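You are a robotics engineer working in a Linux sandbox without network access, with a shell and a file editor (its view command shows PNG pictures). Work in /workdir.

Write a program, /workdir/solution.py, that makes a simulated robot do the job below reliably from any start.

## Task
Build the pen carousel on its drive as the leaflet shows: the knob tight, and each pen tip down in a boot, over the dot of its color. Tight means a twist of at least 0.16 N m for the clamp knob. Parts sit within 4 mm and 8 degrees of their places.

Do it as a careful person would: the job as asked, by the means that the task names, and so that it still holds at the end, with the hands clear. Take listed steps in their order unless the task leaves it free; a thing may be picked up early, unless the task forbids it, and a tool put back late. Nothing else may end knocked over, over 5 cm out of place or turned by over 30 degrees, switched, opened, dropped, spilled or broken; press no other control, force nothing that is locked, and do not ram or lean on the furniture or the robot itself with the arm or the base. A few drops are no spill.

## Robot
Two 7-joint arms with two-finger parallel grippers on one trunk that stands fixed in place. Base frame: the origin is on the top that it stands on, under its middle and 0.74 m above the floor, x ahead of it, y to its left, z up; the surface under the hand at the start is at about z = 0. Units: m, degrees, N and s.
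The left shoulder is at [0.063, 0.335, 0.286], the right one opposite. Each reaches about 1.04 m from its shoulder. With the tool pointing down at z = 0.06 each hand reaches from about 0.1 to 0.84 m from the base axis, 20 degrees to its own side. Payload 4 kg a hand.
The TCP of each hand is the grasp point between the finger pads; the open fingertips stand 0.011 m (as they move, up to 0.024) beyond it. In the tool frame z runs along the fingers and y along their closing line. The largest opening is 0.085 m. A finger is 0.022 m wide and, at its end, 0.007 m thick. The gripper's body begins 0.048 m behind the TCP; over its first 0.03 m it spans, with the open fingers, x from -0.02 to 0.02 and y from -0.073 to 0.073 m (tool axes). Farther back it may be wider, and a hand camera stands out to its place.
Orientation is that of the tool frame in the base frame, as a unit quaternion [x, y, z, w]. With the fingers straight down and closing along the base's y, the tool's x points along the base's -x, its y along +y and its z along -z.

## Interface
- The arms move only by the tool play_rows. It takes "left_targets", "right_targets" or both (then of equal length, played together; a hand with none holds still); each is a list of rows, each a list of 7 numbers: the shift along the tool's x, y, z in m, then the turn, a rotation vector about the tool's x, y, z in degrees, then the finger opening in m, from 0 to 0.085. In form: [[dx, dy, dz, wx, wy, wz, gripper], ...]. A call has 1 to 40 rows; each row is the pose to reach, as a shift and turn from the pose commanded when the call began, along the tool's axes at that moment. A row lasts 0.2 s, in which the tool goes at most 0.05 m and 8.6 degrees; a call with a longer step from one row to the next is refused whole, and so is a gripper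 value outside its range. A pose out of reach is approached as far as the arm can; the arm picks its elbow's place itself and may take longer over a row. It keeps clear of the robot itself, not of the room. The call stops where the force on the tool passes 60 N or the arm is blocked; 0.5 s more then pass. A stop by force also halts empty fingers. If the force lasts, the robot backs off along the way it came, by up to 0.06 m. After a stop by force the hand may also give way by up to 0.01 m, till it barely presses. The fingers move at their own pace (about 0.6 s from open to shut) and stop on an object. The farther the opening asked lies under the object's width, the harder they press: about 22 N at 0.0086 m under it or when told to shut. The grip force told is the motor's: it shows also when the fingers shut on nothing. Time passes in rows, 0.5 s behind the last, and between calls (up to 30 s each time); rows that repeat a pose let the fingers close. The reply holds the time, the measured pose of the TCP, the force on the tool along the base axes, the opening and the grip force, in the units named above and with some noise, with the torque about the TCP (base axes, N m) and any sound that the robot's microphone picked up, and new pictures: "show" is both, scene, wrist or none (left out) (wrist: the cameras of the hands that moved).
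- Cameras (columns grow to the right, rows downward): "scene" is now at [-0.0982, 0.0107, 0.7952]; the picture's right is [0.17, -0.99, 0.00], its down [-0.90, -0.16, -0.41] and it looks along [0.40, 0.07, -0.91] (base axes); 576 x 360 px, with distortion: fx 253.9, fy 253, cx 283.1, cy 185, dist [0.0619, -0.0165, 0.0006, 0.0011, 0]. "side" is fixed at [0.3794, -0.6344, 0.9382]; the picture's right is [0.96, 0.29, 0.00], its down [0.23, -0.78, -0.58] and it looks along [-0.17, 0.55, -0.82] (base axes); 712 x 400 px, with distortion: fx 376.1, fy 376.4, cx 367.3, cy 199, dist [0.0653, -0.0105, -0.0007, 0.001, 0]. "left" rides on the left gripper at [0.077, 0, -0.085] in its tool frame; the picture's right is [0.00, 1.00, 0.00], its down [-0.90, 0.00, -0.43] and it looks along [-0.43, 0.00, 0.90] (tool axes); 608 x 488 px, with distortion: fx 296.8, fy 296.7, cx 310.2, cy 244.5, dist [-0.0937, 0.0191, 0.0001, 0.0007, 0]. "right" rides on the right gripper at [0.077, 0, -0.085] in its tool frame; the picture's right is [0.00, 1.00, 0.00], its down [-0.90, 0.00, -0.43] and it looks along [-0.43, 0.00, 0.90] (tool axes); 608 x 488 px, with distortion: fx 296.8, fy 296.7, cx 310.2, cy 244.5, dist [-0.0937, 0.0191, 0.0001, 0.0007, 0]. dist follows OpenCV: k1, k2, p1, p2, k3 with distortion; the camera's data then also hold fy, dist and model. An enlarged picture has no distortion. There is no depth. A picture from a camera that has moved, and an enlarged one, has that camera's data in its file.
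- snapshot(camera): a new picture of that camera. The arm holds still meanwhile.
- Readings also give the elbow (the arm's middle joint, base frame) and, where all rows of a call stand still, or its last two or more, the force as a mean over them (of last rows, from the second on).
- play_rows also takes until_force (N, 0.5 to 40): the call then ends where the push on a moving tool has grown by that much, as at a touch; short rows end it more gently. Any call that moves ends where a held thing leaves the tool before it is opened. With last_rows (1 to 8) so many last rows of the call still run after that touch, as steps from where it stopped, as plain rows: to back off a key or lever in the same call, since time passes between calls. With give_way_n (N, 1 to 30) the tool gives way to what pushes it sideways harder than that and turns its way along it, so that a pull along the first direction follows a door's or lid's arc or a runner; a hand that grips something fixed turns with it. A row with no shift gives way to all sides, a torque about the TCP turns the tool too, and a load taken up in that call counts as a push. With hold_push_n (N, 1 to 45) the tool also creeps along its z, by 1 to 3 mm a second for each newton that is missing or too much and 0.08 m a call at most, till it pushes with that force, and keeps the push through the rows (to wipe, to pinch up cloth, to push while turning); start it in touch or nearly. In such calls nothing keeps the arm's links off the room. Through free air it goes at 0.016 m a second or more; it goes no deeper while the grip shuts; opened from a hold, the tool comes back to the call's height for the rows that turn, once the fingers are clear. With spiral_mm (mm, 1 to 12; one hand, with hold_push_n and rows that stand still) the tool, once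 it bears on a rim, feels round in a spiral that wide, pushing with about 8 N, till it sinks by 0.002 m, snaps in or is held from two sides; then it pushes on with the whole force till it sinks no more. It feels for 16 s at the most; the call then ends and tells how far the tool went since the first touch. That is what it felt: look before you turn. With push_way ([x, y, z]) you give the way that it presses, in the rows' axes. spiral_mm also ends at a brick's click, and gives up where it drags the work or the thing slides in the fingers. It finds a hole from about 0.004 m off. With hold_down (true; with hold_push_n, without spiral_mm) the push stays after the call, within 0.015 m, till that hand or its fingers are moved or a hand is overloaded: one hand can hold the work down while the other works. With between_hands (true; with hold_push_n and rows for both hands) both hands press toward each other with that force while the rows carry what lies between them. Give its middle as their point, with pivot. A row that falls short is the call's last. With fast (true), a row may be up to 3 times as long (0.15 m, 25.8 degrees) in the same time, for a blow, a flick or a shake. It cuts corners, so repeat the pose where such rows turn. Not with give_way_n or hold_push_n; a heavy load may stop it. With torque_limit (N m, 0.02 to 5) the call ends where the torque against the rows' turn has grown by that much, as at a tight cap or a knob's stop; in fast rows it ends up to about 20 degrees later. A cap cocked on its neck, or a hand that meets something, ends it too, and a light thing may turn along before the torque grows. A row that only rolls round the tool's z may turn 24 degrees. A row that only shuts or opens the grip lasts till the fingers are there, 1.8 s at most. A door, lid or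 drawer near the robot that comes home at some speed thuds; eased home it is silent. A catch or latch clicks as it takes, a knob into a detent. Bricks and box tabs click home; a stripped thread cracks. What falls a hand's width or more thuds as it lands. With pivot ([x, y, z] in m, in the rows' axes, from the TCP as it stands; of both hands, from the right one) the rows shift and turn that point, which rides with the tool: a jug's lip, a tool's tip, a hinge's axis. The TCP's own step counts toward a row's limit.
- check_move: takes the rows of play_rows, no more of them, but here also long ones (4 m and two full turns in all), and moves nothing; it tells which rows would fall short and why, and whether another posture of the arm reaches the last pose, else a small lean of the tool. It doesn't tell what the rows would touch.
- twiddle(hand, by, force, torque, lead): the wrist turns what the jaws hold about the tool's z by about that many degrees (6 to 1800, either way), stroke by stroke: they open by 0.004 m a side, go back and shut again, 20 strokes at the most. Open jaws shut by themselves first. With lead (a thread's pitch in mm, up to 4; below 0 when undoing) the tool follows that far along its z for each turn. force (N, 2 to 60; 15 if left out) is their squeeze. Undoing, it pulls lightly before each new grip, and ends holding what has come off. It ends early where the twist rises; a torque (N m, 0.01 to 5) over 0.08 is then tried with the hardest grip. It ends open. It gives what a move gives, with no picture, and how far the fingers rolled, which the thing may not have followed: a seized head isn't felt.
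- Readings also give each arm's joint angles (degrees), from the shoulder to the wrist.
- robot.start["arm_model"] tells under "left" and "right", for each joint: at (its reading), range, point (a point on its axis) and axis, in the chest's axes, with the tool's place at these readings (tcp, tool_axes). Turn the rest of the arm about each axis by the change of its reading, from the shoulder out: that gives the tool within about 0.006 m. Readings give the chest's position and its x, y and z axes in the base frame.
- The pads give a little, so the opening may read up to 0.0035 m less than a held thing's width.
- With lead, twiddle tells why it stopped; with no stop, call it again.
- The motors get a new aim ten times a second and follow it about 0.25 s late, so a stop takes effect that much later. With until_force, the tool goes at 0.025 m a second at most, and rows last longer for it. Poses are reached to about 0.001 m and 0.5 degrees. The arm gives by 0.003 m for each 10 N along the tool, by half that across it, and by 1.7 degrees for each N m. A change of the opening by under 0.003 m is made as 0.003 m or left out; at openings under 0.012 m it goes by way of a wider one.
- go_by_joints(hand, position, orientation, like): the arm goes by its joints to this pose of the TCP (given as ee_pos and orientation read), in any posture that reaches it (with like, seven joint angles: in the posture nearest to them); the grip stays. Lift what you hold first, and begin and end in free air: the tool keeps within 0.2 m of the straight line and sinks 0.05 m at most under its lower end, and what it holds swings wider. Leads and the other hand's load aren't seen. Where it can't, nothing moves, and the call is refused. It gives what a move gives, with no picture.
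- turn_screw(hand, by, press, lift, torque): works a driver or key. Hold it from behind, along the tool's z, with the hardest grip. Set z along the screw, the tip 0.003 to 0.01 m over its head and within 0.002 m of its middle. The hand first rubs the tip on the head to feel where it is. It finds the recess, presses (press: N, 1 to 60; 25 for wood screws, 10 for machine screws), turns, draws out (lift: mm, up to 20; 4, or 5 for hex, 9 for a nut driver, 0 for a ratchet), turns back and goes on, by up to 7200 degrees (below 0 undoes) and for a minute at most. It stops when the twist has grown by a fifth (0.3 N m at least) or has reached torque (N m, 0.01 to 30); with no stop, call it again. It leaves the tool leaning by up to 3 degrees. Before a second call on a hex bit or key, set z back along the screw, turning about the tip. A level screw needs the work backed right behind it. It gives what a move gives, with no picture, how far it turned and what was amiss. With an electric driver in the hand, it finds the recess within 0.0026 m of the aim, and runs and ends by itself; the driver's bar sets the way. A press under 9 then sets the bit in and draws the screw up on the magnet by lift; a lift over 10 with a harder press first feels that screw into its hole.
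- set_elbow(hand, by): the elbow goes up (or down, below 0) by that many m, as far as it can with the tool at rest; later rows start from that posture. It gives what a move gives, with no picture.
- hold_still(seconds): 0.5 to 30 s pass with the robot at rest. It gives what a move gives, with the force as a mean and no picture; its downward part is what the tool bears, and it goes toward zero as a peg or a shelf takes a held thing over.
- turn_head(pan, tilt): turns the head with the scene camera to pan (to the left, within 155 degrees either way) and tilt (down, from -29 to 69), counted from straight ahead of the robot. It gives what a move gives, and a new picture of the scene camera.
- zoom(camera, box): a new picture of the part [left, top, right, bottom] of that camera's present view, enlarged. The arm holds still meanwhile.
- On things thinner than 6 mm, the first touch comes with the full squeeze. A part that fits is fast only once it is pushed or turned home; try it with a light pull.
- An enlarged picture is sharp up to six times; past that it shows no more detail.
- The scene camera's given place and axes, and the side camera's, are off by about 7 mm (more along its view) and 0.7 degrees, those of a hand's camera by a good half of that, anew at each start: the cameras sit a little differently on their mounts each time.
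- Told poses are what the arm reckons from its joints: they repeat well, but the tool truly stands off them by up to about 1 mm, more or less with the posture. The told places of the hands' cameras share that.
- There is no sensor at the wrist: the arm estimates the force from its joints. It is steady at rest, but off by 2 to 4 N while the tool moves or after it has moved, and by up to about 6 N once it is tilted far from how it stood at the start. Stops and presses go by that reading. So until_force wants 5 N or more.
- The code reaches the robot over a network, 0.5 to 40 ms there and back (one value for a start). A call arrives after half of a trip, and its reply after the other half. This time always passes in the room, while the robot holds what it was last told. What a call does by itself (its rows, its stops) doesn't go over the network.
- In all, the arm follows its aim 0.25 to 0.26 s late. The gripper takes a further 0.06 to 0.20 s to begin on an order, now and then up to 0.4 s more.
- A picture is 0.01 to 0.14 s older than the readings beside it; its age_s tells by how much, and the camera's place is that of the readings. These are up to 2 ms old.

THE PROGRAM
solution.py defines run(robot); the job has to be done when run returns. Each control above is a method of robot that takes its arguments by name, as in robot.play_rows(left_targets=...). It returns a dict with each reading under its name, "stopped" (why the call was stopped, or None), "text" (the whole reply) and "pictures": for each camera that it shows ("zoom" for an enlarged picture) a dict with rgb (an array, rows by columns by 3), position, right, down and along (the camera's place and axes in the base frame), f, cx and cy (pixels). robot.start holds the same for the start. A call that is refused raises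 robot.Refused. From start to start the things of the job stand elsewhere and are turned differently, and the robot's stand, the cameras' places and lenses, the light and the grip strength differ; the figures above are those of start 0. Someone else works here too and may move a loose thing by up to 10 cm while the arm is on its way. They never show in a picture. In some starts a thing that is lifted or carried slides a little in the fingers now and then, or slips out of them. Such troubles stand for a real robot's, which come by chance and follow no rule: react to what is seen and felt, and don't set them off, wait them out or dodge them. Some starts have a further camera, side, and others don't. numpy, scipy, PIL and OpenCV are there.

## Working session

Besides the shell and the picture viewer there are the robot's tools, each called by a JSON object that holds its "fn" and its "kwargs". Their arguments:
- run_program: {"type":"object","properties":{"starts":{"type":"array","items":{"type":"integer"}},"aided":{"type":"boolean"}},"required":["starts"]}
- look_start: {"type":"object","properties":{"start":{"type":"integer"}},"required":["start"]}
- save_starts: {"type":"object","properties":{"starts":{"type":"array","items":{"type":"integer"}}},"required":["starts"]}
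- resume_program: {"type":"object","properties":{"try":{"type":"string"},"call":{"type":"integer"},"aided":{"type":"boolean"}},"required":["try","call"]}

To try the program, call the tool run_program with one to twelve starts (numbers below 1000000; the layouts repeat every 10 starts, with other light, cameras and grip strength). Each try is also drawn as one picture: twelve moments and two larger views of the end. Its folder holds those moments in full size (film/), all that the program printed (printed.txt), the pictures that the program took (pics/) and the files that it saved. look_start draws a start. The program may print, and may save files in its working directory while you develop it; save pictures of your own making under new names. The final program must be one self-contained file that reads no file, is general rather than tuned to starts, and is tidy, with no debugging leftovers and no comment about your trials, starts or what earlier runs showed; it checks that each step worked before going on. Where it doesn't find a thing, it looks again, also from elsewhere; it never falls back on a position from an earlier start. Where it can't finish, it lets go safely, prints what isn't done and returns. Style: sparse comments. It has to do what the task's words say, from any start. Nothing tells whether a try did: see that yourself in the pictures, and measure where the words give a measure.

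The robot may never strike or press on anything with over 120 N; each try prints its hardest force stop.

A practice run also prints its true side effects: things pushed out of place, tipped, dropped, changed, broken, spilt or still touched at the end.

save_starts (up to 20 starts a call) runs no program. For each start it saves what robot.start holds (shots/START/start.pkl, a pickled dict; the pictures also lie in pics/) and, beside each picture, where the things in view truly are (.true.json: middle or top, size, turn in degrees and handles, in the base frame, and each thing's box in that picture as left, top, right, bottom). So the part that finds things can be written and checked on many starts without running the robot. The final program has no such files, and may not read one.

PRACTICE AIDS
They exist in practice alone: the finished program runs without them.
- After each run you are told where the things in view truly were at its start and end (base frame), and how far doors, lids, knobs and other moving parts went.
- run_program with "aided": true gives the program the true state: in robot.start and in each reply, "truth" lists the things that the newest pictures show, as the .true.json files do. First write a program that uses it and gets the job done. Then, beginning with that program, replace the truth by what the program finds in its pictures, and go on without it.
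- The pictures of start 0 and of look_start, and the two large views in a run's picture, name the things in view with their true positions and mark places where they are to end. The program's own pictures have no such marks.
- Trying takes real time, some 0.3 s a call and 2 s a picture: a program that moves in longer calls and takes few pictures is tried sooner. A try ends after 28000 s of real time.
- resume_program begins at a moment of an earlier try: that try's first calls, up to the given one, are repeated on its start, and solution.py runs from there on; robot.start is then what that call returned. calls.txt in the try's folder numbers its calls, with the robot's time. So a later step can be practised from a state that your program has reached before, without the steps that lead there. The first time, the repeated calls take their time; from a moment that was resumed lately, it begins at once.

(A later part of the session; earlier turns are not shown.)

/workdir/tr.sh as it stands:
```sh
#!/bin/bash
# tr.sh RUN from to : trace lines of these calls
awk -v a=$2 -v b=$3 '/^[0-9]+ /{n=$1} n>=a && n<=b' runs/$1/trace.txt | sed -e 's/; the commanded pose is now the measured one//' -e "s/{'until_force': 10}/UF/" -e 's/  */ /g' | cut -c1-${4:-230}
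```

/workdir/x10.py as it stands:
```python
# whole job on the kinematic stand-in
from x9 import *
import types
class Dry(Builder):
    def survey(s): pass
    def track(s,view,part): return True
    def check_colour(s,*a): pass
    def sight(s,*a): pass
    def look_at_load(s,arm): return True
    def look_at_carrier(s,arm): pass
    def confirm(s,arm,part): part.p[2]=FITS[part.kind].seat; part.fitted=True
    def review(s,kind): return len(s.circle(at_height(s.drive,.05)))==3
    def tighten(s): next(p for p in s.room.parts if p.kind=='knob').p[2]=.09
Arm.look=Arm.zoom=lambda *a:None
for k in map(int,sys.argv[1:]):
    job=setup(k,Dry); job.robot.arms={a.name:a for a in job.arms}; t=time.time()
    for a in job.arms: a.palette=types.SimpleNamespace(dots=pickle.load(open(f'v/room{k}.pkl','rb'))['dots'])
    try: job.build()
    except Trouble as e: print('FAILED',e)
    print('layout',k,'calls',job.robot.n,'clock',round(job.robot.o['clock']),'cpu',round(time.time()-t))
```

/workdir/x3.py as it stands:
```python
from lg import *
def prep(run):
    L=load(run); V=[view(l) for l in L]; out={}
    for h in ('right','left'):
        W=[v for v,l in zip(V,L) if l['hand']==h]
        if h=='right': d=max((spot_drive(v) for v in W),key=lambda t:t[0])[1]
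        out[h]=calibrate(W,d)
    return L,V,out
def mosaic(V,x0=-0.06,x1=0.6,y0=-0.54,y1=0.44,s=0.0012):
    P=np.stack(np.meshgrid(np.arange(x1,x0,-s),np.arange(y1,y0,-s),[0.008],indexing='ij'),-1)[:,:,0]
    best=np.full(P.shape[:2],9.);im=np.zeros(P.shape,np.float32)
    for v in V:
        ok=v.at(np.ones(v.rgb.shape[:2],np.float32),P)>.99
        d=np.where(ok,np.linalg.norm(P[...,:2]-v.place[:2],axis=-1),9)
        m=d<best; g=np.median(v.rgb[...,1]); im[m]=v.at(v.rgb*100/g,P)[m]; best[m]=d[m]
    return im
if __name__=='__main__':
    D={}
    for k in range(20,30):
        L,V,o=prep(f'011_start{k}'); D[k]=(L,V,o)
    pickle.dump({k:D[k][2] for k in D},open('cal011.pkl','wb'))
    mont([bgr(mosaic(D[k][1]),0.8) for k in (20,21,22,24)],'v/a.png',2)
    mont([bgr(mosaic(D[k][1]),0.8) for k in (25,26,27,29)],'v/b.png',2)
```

```bash
cd /workdir && (timeout 500 python x7.py 30 31 > v/o1.txt 2>&1 & timeout 500 python x7.py 37 35 > v/o2.txt 2>&1; wait); cat v/o1.txt v/o2.txt
```

```text
cal right [ 0.3172  0.0252  0.0263 -0.0258] [-0.0014 -0.0013  0.013  -0.0041  0.0019 -0.0024] 39 0.14
cal left [0.3166 0.0247 0.0263 0.0208] [-0.0006  0.0031 -0.0028 -0.0026 -0.0021 -0.0033] 40 0.09
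30 14 0.63 0 {'wheel': 1, 'boot': 8, 'sleeve': 1, 'guide': 1, 'knob': 1, 'pen': 8} 0:0.31/0.96 1:0.40/0.59 2:0.15/0.86 3:0.14/0.73 4:0.36/0.90 5:0.22/0.99 6:0.06/1.08 7:0.07/1.02
[[0.8102 0.2122 1.6593]
 [2.9179 0.9265 0.1357]
 [0.7405 0.305  0.1435]
 [3.2921 2.6052 0.4823]
 [0.172  0.1984 0.241 ]
 [2.0791 0.242  0.2189]
 [0.1715 1.1602 0.4043]
 [0.112  0.5022 2.0294]]
cal right [0.2663 0.0257 0.0263 0.0148] [-0.0003 -0.0055  0.0061 -0.0038  0.0076  0.002 ] 37 0.14
cal left [0.2669 0.025  0.0263 0.1419] [ 0.0039 -0.0009 -0.0082 -0.0082  0.0007 -0.0029] 42 0.15
31 12 0.62 0 {'wheel': 1, 'boot': 8, 'sleeve': 1, 'guide': 1, 'knob': 1, 'pen': 8} 0:0.36/0.78 1:0.41/0.42 2:0.28/0.99 3:0.12/0.68 4:0.27/0.77 5:0.17/1.25 6:0.30/0.74 7:0.07/0.94
cal right [ 0.2655 -0.0754  0.0263  0.0087] [-0.0034  0.0052  0.0013 -0.0081  0.0034 -0.0007] 42 0.16
cal left [ 0.2652 -0.0738  0.0263  0.1253] [ 0.0007 -0.0036 -0.0038  0.0044 -0.0017 -0.0035] 41 0.15
37 13 0.53 0 {'wheel': 1, 'boot': 8, 'sleeve': 1, 'guide': 1, 'knob': 1, 'pen': 8} 0:0.33/0.92 1:0.24/0.65 2:0.26/0.78 3:0.08/0.66 4:0.09/0.83 5:0.23/1.19 6:0.02/1.03 7:0.35/1.03
cal right [ 0.3176 -0.0252  0.0263  0.0996] [-0.0004  0.0013 -0.0017 -0.0034  0.0053 -0.0141] 40 0.16
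cal left [ 0.3164 -0.0256  0.0263 -0.0968] [-0.0001  0.0009  0.0002 -0.0088  0.0047  0.0056] 40 0.08
35 12 0.58 0 {'wheel': 1, 'boot': 8, 'sleeve': 1, 'guide': 1, 'knob': 1, 'pen': 8} 0:0.19/1.03 1:0.30/0.62 2:0.11/0.74 3:0.18/0.75 4:0.12/0.94 5:0.11/1.11 6:0.13/0.99 7:0.14/0.95
```

```bash
cd /workdir && (nohup python x10.py 7 > v/o7.txt 2>&1 &) ; sleep 1; echo started
```

```text
started
```

{"fn": "run_program", "kwargs": {"starts": [50,52,55,58], "aided": true}}

```text
start 50: the program ran to its end; ended at 1050 s after 642 calls; force stops 0; side effects: none; picture: runs/015_start50/film.png
truly, at the start (base frame, m): carousel wheel middle [0.402, 0.281, 0.012], turned -96.0 degrees; rubber boot middle [0.392, -0.106, 0.01], turned -179.0 degrees; rubber boot middle [0.278, 0.223, 0.01], turned 129.0 degrees; rubber boot middle [0.204, 0.172, 0.01], turned 59.0 degrees; rubber boot middle [0.088, 0.145, 0.01], turned 167.0 degrees; rubber boot middle [0.504, -0.044, 0.01], turned -12.0 degrees; rubber boot middle [0.363, 0.143, 0.01], turned -75.0 degrees; rubber boot middle [0.26, 0.283, 0.01], turned -19.0 degrees; rubber boot middle [0.205, 0.334, 0.01], turned 7.0 degrees; spacer sleeve middle [0.408, -0.165, 0.009], turned -179.0 degrees; pen guide middle [0.502, -0.292, 0.01], turned 74.0 degrees; black plotter pen middle [0.303, -0.112, 0.007], turned -82.0 degrees; red plotter pen middle [0.096, -0.148, 0.008], turned 164.0 degrees; green plotter pen middle [0.293, -0.089, 0.007], turned -123.0 degrees; blue plotter pen middle [0.215, 0.068, 0.008], turned 151.0 degrees; purple plotter pen middle [0.141, 0.033, 0.008], turned 95.0 degrees
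truly, at the end (base frame, m): carousel wheel middle [0.316, 0.025, 0.041], turned -179.0 degrees; rubber boot middle [0.296, 0.114, 0.011], turned 103.0 degrees; rubber boot middle [0.317, -0.017, 0.043], turned -26.0 degrees; rubber boot middle [0.345, 0.055, 0.043], turned 48.0 degrees; rubber boot middle [0.274, 0.024, 0.043], turned 138.0 degrees; rubber boot middle [0.451, -0.451, 0.01], turned -4.0 degrees; rubber boot middle [0.285, 0.054, 0.043], turned -29.0 degrees; rubber boot middle [0.358, 0.026, 0.043], turned -4.0 degrees; rubber boot middle [0.287, -0.006, 0.043], turned 23.0 degrees; spacer sleeve middle [0.408, -0.165, 0.009], turned -179.0 degrees; pen guide middle [0.502, -0.292, 0.01], turned 74.0 degrees; black plotter pen middle [0.303, -0.112, 0.007], turned -82.0 degrees; red plotter pen middle [0.096, -0.148, 0.008], turned 164.0 degrees; green plotter pen middle [0.293, -0.089, 0.007], turned -123.0 degrees; blue plotter pen middle [0.215, 0.068, 0.008], turned 151.0 degrees; purple plotter pen middle [0.141, 0.033, 0.008], turned 95.0 degrees
75 TROUBLE the fingers didn't get the boot
78 TROUBLE the boot isn't where it was
94 TROUBLE stopped (left hand): the held thing left the tool; the commanded pose is now the measured one
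125 TROUBLE the fingers didn't get the boot
129 TROUBLE the boot isn't where it was
165 TROUBLE the boot isn't where it was
244 TROUBLE stopped (left hand): the held thing left the tool; the commanded pose is now the measured one
270 TROUBLE stopped in row 5 (left hand): the held thing left the tool; the commanded pose is now the measured one
320 TROUBLE stopped in row 5 (left hand): the held thing left the tool; the commanded pose is now the measured one
365 TROUBLE stopped in row 5 (left hand): the held thing left the tool; the commanded pose is now the measured one
380 TROUBLE the fingers didn't get the boot
383 TROUBLE the boot isn't where it was
416 TROUBLE the fingers didn't get the boot
419 TROUBLE the boot isn't where it was
433 TROUBLE the fingers didn't get the boot
457 TROUBLE stopped in row 5 (right hand): the held thing left the tool; the commanded pose is now the measured one
543 TROUBLE stopped in row 5 (right hand): the held thing left the tool; the commanded pose is now the measured one
586 TROUBLE stopped in row 4 (right hand): the held thing left the tool; the commanded pose is now the measured one
628 TROUBLE the fingers didn't get the boot
642 END Trouble("the boot doesn't go in") [('run', 1715), ('build', 1667), ('carry_out', 1656)]

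start 52: the program ran to its end; ended at 1441 s after 686 calls; force stops 0; side effects: none; picture: runs/015_start52/film.png
truly, at the start (base frame, m): carousel wheel middle [0.418, 0.095, 0.012], turned 53.0 degrees; rubber boot middle [0.321, 0.219, 0.01], turned -48.0 degrees; rubber boot middle [0.466, -0.138, 0.01], turned -119.0 degrees; rubber boot middle [0.12, 0.231, 0.01], turned 18.0 degrees; rubber boot middle [0.131, 0.032, 0.01], turned -72.0 degrees; rubber boot middle [0.362, 0.27, 0.01], turned -86.0 degrees; rubber boot middle [0.185, -0.185, 0.01], turned 38.0 degrees; rubber boot middle [0.216, 0.107, 0.01], turned -110.0 degrees; rubber boot middle [0.21, 0.048, 0.01], turned -127.0 degrees; spacer sleeve middle [0.018, -0.201, 0.009], turned 18.0 degrees; pen guide middle [0.321, -0.263, 0.01], turned -179.0 degrees; black plotter pen middle [0.37, -0.159, 0.008], turned -32.0 degrees; red plotter pen middle [0.405, -0.083, 0.008], turned -122.0 degrees; green plotter pen middle [0.176, -0.099, 0.008], turned -15.0 degrees; blue plotter pen middle [0.387, -0.358, 0.008], turned -118.0 degrees; purple plotter pen middle [0.342, -0.447, 0.008], turned 165.0 degrees
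truly, at the end (base frame, m): carousel wheel middle [0.266, -0.075, 0.041], turned -1.0 degrees; rubber boot middle [0.296, -0.045, 0.043], turned -8.0 degrees; rubber boot middle [0.236, -0.104, 0.043], turned -90.0 degrees; rubber boot middle [0.295, -0.105, 0.043], turned 49.0 degrees; rubber boot middle [0.224, -0.075, 0.043], turned -52.0 degrees; rubber boot middle [0.308, -0.076, 0.043], turned -176.0 degrees; rubber boot middle [0.265, -0.117, 0.043], turned 98.0 degrees; rubber boot middle [0.267, -0.033, 0.043], turned -8.0 degrees; rubber boot middle [0.237, -0.045, 0.043], turned -113.0 degrees; spacer sleeve middle [0.266, -0.074, 0.062], turned 79.0 degrees; pen guide middle [0.266, -0.075, 0.08], turned -89.0 degrees; black plotter pen middle [0.224, -0.076, 0.07], turned -26.0 degrees; red plotter pen middle [0.237, -0.106, 0.07], turned -82.0 degrees; green plotter pen middle [0.266, -0.117, 0.07], turned -175.0 degrees; blue plotter pen middle [0.296, -0.105, 0.07], turned 177.0 degrees; purple plotter pen middle [0.308, -0.074, 0.07], turned -163.0 degrees
45 TROUBLE stopped in row 5 (left hand): the held thing left the tool; the commanded pose is now the measured one
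90 TROUBLE the fingers didn't get the boot
112 TROUBLE the fingers didn't get the boot
172 TROUBLE the boot doesn't seem to sit right
373 TROUBLE the blue pen doesn't seem to sit right
414 TROUBLE the orange pen isn't where it was
494 TROUBLE the yellow pen doesn't seem to sit right
520 TROUBLE the red pen isn't where it was
571 TROUBLE stopped in row 4 (right hand): the held thing left the tool; the commanded pose is now the measured one
606 TROUBLE stopped in row 5 (right hand): the held thing left the tool; the commanded pose is now the measured one

start 55: the program ran to its end; ended at 2397 s after 1513 calls; force stops 0; side effects: none; picture: runs/015_start55/film.png
truly, at the start (base frame, m): carousel wheel middle [0.341, 0.339, 0.012], turned -149.0 degrees; rubber boot middle [0.452, 0.002, 0.01], turned 173.0 degrees; rubber boot middle [0.459, 0.09, 0.01], turned 163.0 degrees; rubber boot middle [0.168, 0.005, 0.01], turned -9.0 degrees; rubber boot middle [0.386, 0.098, 0.01], turned 28.0 degrees; rubber boot middle [0.292, 0.111, 0.01], turned 165.0 degrees; rubber boot middle [0.522, -0.039, 0.01], turned 159.0 degrees; rubber boot middle [0.435, -0.039, 0.01], turned 3.0 degrees; rubber boot middle [0.149, 0.223, 0.01], turned 70.0 degrees; spacer sleeve middle [0.199, -0.166, 0.009], turned 119.0 degrees; pen guide middle [0.403, -0.289, 0.01], turned -28.0 degrees; black plotter pen middle [0.391, -0.174, 0.008], turned 132.0 degrees; red plotter pen middle [0.209, -0.317, 0.008], turned 8.0 degrees; green plotter pen middle [0.122, -0.021, 0.008], turned -15.0 degrees; blue plotter pen middle [0.134, -0.232, 0.008], turned -35.0 degrees; purple plotter pen middle [0.43, -0.43, 0.008], turned -147.0 degrees
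truly, at the end (base frame, m): carousel wheel middle [0.316, -0.025, 0.041], turned 90.0 degrees; rubber boot middle [0.316, -0.067, 0.043], turned 158.0 degrees; rubber boot middle [0.316, 0.017, 0.043], turned -154.0 degrees; rubber boot middle [0.286, 0.005, 0.043], turned 21.0 degrees; rubber boot middle [0.346, 0.005, 0.043], turned -2.0 degrees; rubber boot middle [0.358, -0.025, 0.043], turned 135.0 degrees; rubber boot middle [0.522, -0.04, 0.01], turned 158.0 degrees; rubber boot middle [0.286, -0.055, 0.043], turned -11.0 degrees; rubber boot middle [0.274, -0.025, 0.043], turned 8.0 degrees; spacer sleeve middle [0.199, -0.166, 0.009], turned 119.0 degrees; pen guide middle [0.403, -0.289, 0.01], turned -28.0 degrees; black plotter pen middle [0.391, -0.174, 0.008], turned 132.0 degrees; red plotter pen middle [0.209, -0.317, 0.008], turned 8.0 degrees; green plotter pen middle [0.122, -0.021, 0.008], turned -15.0 degrees; blue plotter pen middle [0.134, -0.232, 0.008], turned -35.0 degrees; purple plotter pen middle [0.43, -0.43, 0.008], turned -147.0 degrees
90 TROUBLE the fingers didn't get the boot
163 TROUBLE stopped in row 3 (right hand): the held thing left the tool; the commanded pose is now the measured one
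218 TROUBLE the boot isn't in sight
259 TROUBLE the boot isn't in sight
298 TROUBLE the boot isn't in sight
339 TROUBLE the boot isn't in sight
385 TROUBLE the boot isn't in sight
423 TROUBLE the boot isn't in sight
464 TROUBLE the boot isn't in sight
505 TROUBLE the boot isn't in sight
544 TROUBLE the boot isn't in sight
585 TROUBLE the boot isn't in sight
626 TROUBLE the boot isn't in sight
664 TROUBLE the boot isn't in sight
705 TROUBLE the boot isn't in sight
746 TROUBLE the boot isn't in sight
785 TROUBLE the boot isn't in sight
826 TROUBLE the boot isn't in sight
872 TROUBLE the boot isn't in sight
910 TROUBLE the boot isn't in sight
951 TROUBLE the boot isn't in sight
992 TROUBLE the boot isn't in sight
1031 TROUBLE the boot isn't in sight
1072 TROUBLE the boot isn't in sight
1113 TROUBLE the boot isn't in sight
1151 TROUBLE the boot isn't in sight
1192 TROUBLE the boot isn't in sight
1233 TROUBLE the boot isn't in sight
1272 TROUBLE the boot isn't in sight
1313 TROUBLE the boot isn't in sight
1354 TROUBLE the boot isn't in sight
1392 TROUBLE the boot isn't in sight
1433 TROUBLE the boot isn't in sight
1474 TROUBLE the boot isn't in sight
1513 TROUBLE the boot isn't in sight
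1513 END Trouble("the boot isn't in sight") [('run', 1715), ('build', 1667), ('carry_out', 1656), ('carry_out', 1651), ('advance', 1634), ('choose', 1405)]

start 58: the program ran to its end; ended at 1010 s after 581 calls; force stops 0; side effects: pc boot3 is still touched; picture: runs/015_start58/film.png
truly, at the start (base frame, m): carousel wheel middle [0.392, 0.195, 0.012], turned 167.0 degrees; rubber boot middle [0.25, 0.142, 0.01], turned -13.0 degrees; rubber boot middle [0.287, 0.295, 0.01], turned -151.0 degrees; rubber boot middle [0.151, 0.227, 0.01], turned 110.0 degrees; rubber boot middle [0.092, 0.125, 0.01], turned -53.0 degrees; rubber boot middle [0.182, -0.047, 0.01], turned 15.0 degrees; rubber boot middle [0.547, 0.161, 0.01], turned 64.0 degrees; rubber boot middle [0.395, 0.049, 0.01], turned 84.0 degrees; rubber boot middle [0.297, 0.074, 0.01], turned 3.0 degrees; spacer sleeve middle [0.525, 0.068, 0.009], turned -142.0 degrees; pen guide middle [0.404, -0.296, 0.01], turned 5.0 degrees; black plotter pen middle [0.25, -0.436, 0.008], turned 79.0 degrees; red plotter pen middle [0.161, -0.111, 0.008], turned -8.0 degrees; green plotter pen middle [0.421, -0.436, 0.008], turned 157.0 degrees; blue plotter pen middle [0.514, -0.277, 0.008], turned -176.0 degrees; purple plotter pen middle [0.097, -0.215, 0.008], turned 92.0 degrees
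truly, at the end (base frame, m): carousel wheel middle [0.316, -0.075, 0.041], turned 90.0 degrees; rubber boot middle [0.346, -0.046, 0.043], turned 78.0 degrees; rubber boot middle [0.358, -0.075, 0.043], turned 64.0 degrees; rubber boot middle [0.135, 0.223, 0.008], turned 105.0 degrees; rubber boot middle [0.099, 0.138, 0.008], turned -25.0 degrees; rubber boot middle [0.316, -0.033, 0.043], turned 45.0 degrees; rubber boot middle [0.458, 0.086, 0.01], turned -177.0 degrees; rubber boot middle [0.288, -0.045, 0.044], turned 144.0 degrees; rubber boot middle [0.274, -0.075, 0.043], turned -26.0 degrees; spacer sleeve middle [0.525, 0.068, 0.009], turned -142.0 degrees; pen guide middle [0.404, -0.296, 0.01], turned 5.0 degrees; black plotter pen middle [0.25, -0.436, 0.008], turned 79.0 degrees; red plotter pen middle [0.161, -0.111, 0.008], turned -8.0 degrees; green plotter pen middle [0.421, -0.436, 0.008], turned 157.0 degrees; blue plotter pen middle [0.514, -0.277, 0.008], turned -176.0 degrees; purple plotter pen middle [0.097, -0.215, 0.008], turned 92.0 degrees
13 TROUBLE the fingers didn't get the boot
220 TROUBLE the fingers didn't get the boot
227 TROUBLE the fingers didn't get the boot
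252 TROUBLE the fingers didn't get the boot
259 TROUBLE the fingers didn't get the boot
267 TROUBLE stopped in row 4 (right hand): the held thing left the tool; the commanded pose is now the measured one
282 TROUBLE stopped in row 3 (right hand): the held thing left the tool; the commanded pose is now the measured one
298 TROUBLE stopped in row 4 (right hand): the held thing left the tool; the commanded pose is now the measured one
313 TROUBLE stopped in row 3 (right hand): the held thing left the tool; the commanded pose is now the measured one
328 TROUBLE the fingers didn't get the boot
335 TROUBLE the fingers didn't get the boot
343 TROUBLE stopped in row 3 (right hand): the held thing left the tool; the commanded pose is now the measured one
358 TROUBLE stopped in row 4 (right hand): the held thing left the tool; the commanded pose is now the measured one
374 TROUBLE stopped in row 3 (right hand): the held thing left the tool; the commanded pose is now the measured one
389 TROUBLE stopped in row 4 (right hand): the held thing left the tool; the commanded pose is now the measured one
405 TROUBLE stopped in row 3 (right hand): the held thing left the tool; the commanded pose is now the measured one
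420 TROUBLE stopped in row 4 (right hand): the held thing left the tool; the commanded pose is now the measured one
451 TROUBLE stopped in row 4 (right hand): the held thing left the tool; the commanded pose is now the measured one
466 TROUBLE stopped in row 3 (right hand): the held thing left the tool; the commanded pose is now the measured one
498 TROUBLE stopped in row 3 (right hand): the held thing left the tool; the commanded pose is now the measured one
513 TROUBLE stopped in row 4 (right hand): the held thing left the tool; the commanded pose is now the measured one
528 TROUBLE the fingers didn't get the boot
536 TROUBLE stopped in row 4 (right hand): the held thing left the tool; the commanded pose is now the measured one
553 TROUBLE stopped in row 3 (right hand): the held thing left the tool; the commanded pose is now the measured one
567 TROUBLE the fingers didn't get the boot
574 TROUBLE the fingers didn't get the boot
581 TROUBLE the fingers didn't get the boot
581 END Trouble("the fingers didn't get the boot") [('run', 1715), ('build', 1667), ('carry_out', 1656), ('carry_out', 1651), ('advance', 1636), ('take', 1466)]
```

```bash
cd /workdir; cat v/o7.txt | tail -12; echo; ./tr.sh 015_start58 0 60 200
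```

```text
TROUBLE the right arm has no free way
TROUBLE the right arm has no free way
TROUBLE the right arm has no free way
TROUBLE the right arm has no free way
TROUBLE the right arm has no free way
TROUBLE the right arm has no free way
TROUBLE the right arm has no free way
TROUBLE the right arm has no free way
TROUBLE the right arm has no free way
TROUBLE the right arm has no free way
FAILED the right arm has no free way
layout 7 calls 298 clock 564 cpu 87

1 go_b l 8+8.1 [0.3603 0.3298 0.3994] q [-12 -2 -12 91 0 90 1] F [-0.2, -0.6, -0.7] w 0.0853 0.0 
2 go_b r 15+6.7 [ 0.36 -0.4501 0.4004] q [-25 1 -3 88 0 91 22] F [2.8, -0.6, -1.1] w 0.0853 0.0 
3 go_b r 16+1.2 [ 0.4299 -0.42 0.34 ] q [-14 10 0 90 0 81 14] F [1.3, 0.5, -0.7] w 0.0853 0.1 
4 zoom r [124, 0, 484, 290] # 0
5 go_b r 18+1.6 [ 0.2899 -0.4202 0.3396] q [-18 -9 3 108 0 80 21] F [1.3, -0.3, 1.1] w 0.0853 0.0 
6 zoom r [124, 0, 484, 290] # 1
7 go_b r 19+1.3 [ 0.1698 -0.4197 0.34 ] q [-27 -18 1 115 5 91 28] F [2.6, -1.0, 0.1] w 0.0853 0.0 
8 zoom r [124, 0, 484, 290] # 2
9 go_b r 23+4.5 [ 0.1703 -0.1493 0.3399] q [ 44 -9 -3 109 -8 86 -46] F [1.5, -2.7, -0.8] w 0.0853 0.1 
10 zoom r [124, 0, 484, 290] # 3
11 go_b r 24+1.1 [ 0.2904 -0.1501 0.3404] q [ 39 -2 2 102 0 80 -37] F [0.7, 0.4, -1.5] w 0.0853 0.1 
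12 zoom r [124, 0, 484, 290] # 4
13 go_b r 26+1.6 [ 0.4301 -0.1502 0.3395] q [ 26 14 1 84 0 82 -26] F [0.7, 1.9, 0.7] w 0.0853 0.1 
14 zoom r [124, 0, 484, 290] # 5
15 go_b r 34+7.6 [ 0.3367 -0.101 0.16 ] q [ 40 18 1 115 0 46 96] F [1.8, -0.3, -1.2] w 0.0853 0.1 
16 zoom r [140, 38, 480, 311] # 6
17 go_b r 39+5.0 [ 0.2983 -0.1043 0.1899] q [ 44 12 1 118 0 51 12] F [3.9, 1.1, -0.2] w 0.0853 0.0 
18 zoom r [160, 45, 462, 287] # 7
19 go_b r 45+6.0 [ 0.2948 -0.0586 0.1699] q [ 49 17 1 115 0 48 -94] F [2.2, -2.2, -0.8] w 0.0853 0.1 
20 zoom r [147, 40, 473, 302] # 8
## cal right [ 0.3159 -0.0754 0.0263 -0.0451] [-0.0026 -0.0012 -0.0027 -0.0071 -0.0042 -0.0009] 40 0.13
21 go_b r 53+8.2 [ 0.3599 -0.4506 0.4006] q [-12 1 11 88 0 91 22] F [1.4, 0.6, -1.3] w 0.0853 0.1 
22 go_b l 54+1.3 [0.4302 0.3201 0.3397] q [ 1 8 -1 91 0 81 -1] F [-1.6, 0.5, 1.1] w 0.0853 0.0 
23 zoom l [124, 0, 484, 290] # 9
24 go_b l 56+1.6 [0.2899 0.3207 0.3398] q [ 0 -11 -1 110 0 81 -2] F [0.9, -0.1, -1.4] w 0.0853 0.1 
25 zoom l [124, 0, 484, 290] # 10
26 go_b l 57+1.4 [0.17 0.3198 0.3401] q [ 2 -21 0 117 -1 94 -3] F [0.0, -0.4, -0.6] w 0.0853 0.0 
27 zoom l [124, 0, 484, 290] # 11
28 go_b l 60+3.3 [0.1702 0.0795 0.3399] q [ 49 -1 -8 102 -8 84 -55] F [0.3, 1.3, -0.8] w 0.0853 0.1 
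29 zoom l [124, 0, 484, 290] # 12
30 go_b l 62+1.2 [0.2908 0.0802 0.3399] q [ 44 5 -4 96 0 80 -47] F [-2.6, 0.2, 0.4] w 0.0853 0.1 
31 zoom l [124, 0, 484, 290] # 13
32 go_b l 63+1.7 [0.4302 0.0803 0.3403] q [ 34 19 1 78 0 84 -34] F [-2.5, -0.6, -1.0] w 0.0853 0.1 
33 zoom l [124, 0, 484, 290] # 14
34 go_b l 71+7.8 [ 0.3414 -0.0592 0.1599] q [54 32 0 92 0 56 94] F [-0.6, -0.7, 0.1] w 0.0853 0.0 
35 zoom l [140, 37, 480, 310] # 15
36 go_b l 76+4.9 [ 0.3043 -0.0478 0.1899] q [56 26 -1 96 0 58 10] F [-1.1, -0.3, -1.5] w 0.0853 0.0 
37 zoom l [159, 45, 461, 288] # 16
38 go_b l 82+6.0 [ 0.2902 -0.0918 0.1696] q [ 62 31 1 92 0 58 -93] F [0.0, -0.4, 0.1] w 0.0853 0.0 
39 zoom l [146, 39, 474, 302] # 17
## cal left [ 0.3166 -0.0747 0.0263 -0.0519] [ 0.0013 -0.0019 0.0063 -0.0077 0.0024 0.0065] 40 0.08
40 go_b l 96+13.5 [0.3921 0.1952 0.1202] q [ 23 22 1 119 -1 39 -98] F [-1.4, -3.0, -0.4] w 0.0853 0.1 
41 zoom l [180, 125, 436, 331] # 18
## track wheel [0.7311 1.0863 0. ] 0.83 
## take wheel None left cost 0.4 [0.3917 0.1949 0.012 ] 0.028 0.04 0
42 play l 97+1.8 [0.3921 0.1955 0.07 ] q [ 23 29 1 122 -1 30 -98] F [-0.9, -0.3, -1.0] w 0.0401 0.0 (2, [1.2, 0.5, 50.0, 40.0]) 
43 play l 99+1.9 [0.3925 0.1953 0.0345] q [ 23 34 1 123 -2 23 -97] F [-0.2, -1.0, 0.5] w 0.0401 0.2 (7, [0.0, 0.0, 35.0, 40.0]) UF 
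44 play l 101+1.6 [0.3923 0.1954 0.0356] q [ 23 34 1 123 -2 23 -97] F [0.2, -1.1, 0.1] w 0.0279 31.4 (1, [0.0, 0.0, 0.0, 20.0]) 
45 play l 102+1.5 [0.393 0.1953 0.1054] q [ 24 24 2 120 -2 36 -97] F [-0.2, -0.8, -2.5] w 0.0279 31.3 (5, [0.0, 0.0, -70.0, 20.0]) 
46 go_b l 104+2.1 [ 0.3354 -0.0066 0.2069] q [ 50 23 0 97 0 60 -70] F [-0.1, -0.5, 0.6] w 0.0279 31.2 
47 go_b l 106+1.4 [ 0.3166 -0.0745 0.1601] q [ 58 31 0 92 0 56 -58] F [-0.9, 0.9, 0.5] w 0.0279 30.8 
48 zoom l [129, 160, 485, 446] # 19
## load wheel [-0.293 -0.226 -0.2173] 0.69 [-0.0008 0.3359 0.178 ] 0.70
49 play l 107+0.8 [ 0.3166 -0.0754 0.1605] q [ 58 31 0 92 0 56 -58] F [-0.9, 0.7, 0.3] w 0.0279 31.2 (1, [-0.0, 0.2, 0.0, 20.0]) 
50 play l 111+4.5 [ 0.3168 -0.0752 0.0653] q [ 58 40 0 98 0 42 -58] F [2.2, -1.7, 1.6] w 0.0279 31.1 (20, [-0.1, 0.1, 95.2, 20.0]) UF 
## seat Seat(kind='wheel', dot=None) fall 0.7 cost 0.2 [ 0.4797 -0.2773 -0.0494]
51 play l 112+0.9 [ 0.3156 -0.0747 0.0653] q [ 58 40 0 98 0 42 -58] F [-0.5, -0.8, 0.5] w 0.0326 0.0 (1, [0.0, 0.0, 0.0, 33.0]) 
52 play l 113+1.1 [ 0.316 -0.0744 0.1003] q [ 58 36 0 97 0 47 -58] F [-2.0, -0.1, -1.5] w 0.0326 0.1 (3, [0.0, -0.1, -35.0, 33.0]) 
53 play l 114+0.9 [ 0.3162 -0.0747 0.151 ] q [ 58 32 0 94 0 55 -58] F [-0.3, 0.3, 0.9] w 0.0326 0.0 (2, [-0.0, 0.1, -50.0, 33.0]) 
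54 zoom l [181, 124, 436, 329] # 20
## confirm wheel [ 0.0196 -0.1923 0. ] 0.83
55 go_b l 119+4.6 [0.3152 0.2954 0.1171] q [ 6 22 0 123 -2 49 -4] F [-0.5, -0.9, -1.4] w 0.0326 0.0 
56 zoom l [217, 152, 398, 298] # 21
## track boot [ 0.8635 -0.5644 0. ] 0.92 open 0.52
## take boot None left cost 1.6 [0.2873 0.2943 0.0093] 0.016 0.028 -15
57 play l 120+1.7 [0.2944 0.2953 0.0695] q [ 6 28 0 130 -2 38 -4] F [-0.8, 0.5, 0.7] w 0.0275 0.0 (2, [-8.2, 0.6, 51.0, 28.0]) 
58 play l 122+2.1 [0.294 0.2951 0.0347] q [ 6 34 0 131 -3 30 -4] F [-0.5, 0.6, 0.8] w 0.0275 0.2 (8, [9.1, 0.0, 33.8, 28.0]) UF 
59 play l 124+1.1 [0.294 0.2952 0.0347] q [ 6 34 0 131 -3 30 -4] F [-0.3, 0.4, 0.4] w 0.0116 25.8 (1, [0.0, 0.0, 0.0, 12.0]) 
60 play l 124+0.9 [0.2946 0.2951 0.0707] q [ 6 27 0 130 -2 38 -4] F [-0.9, 0.6, -0.8] w 0.0122 0.0 (5, [-18.1, 0.0, -67.6, 12.0]) stopped in row 3 (left hand): the held thing left the tool
## TROUBLE stopped in row 3 (left hand): the held thing left the tool
```

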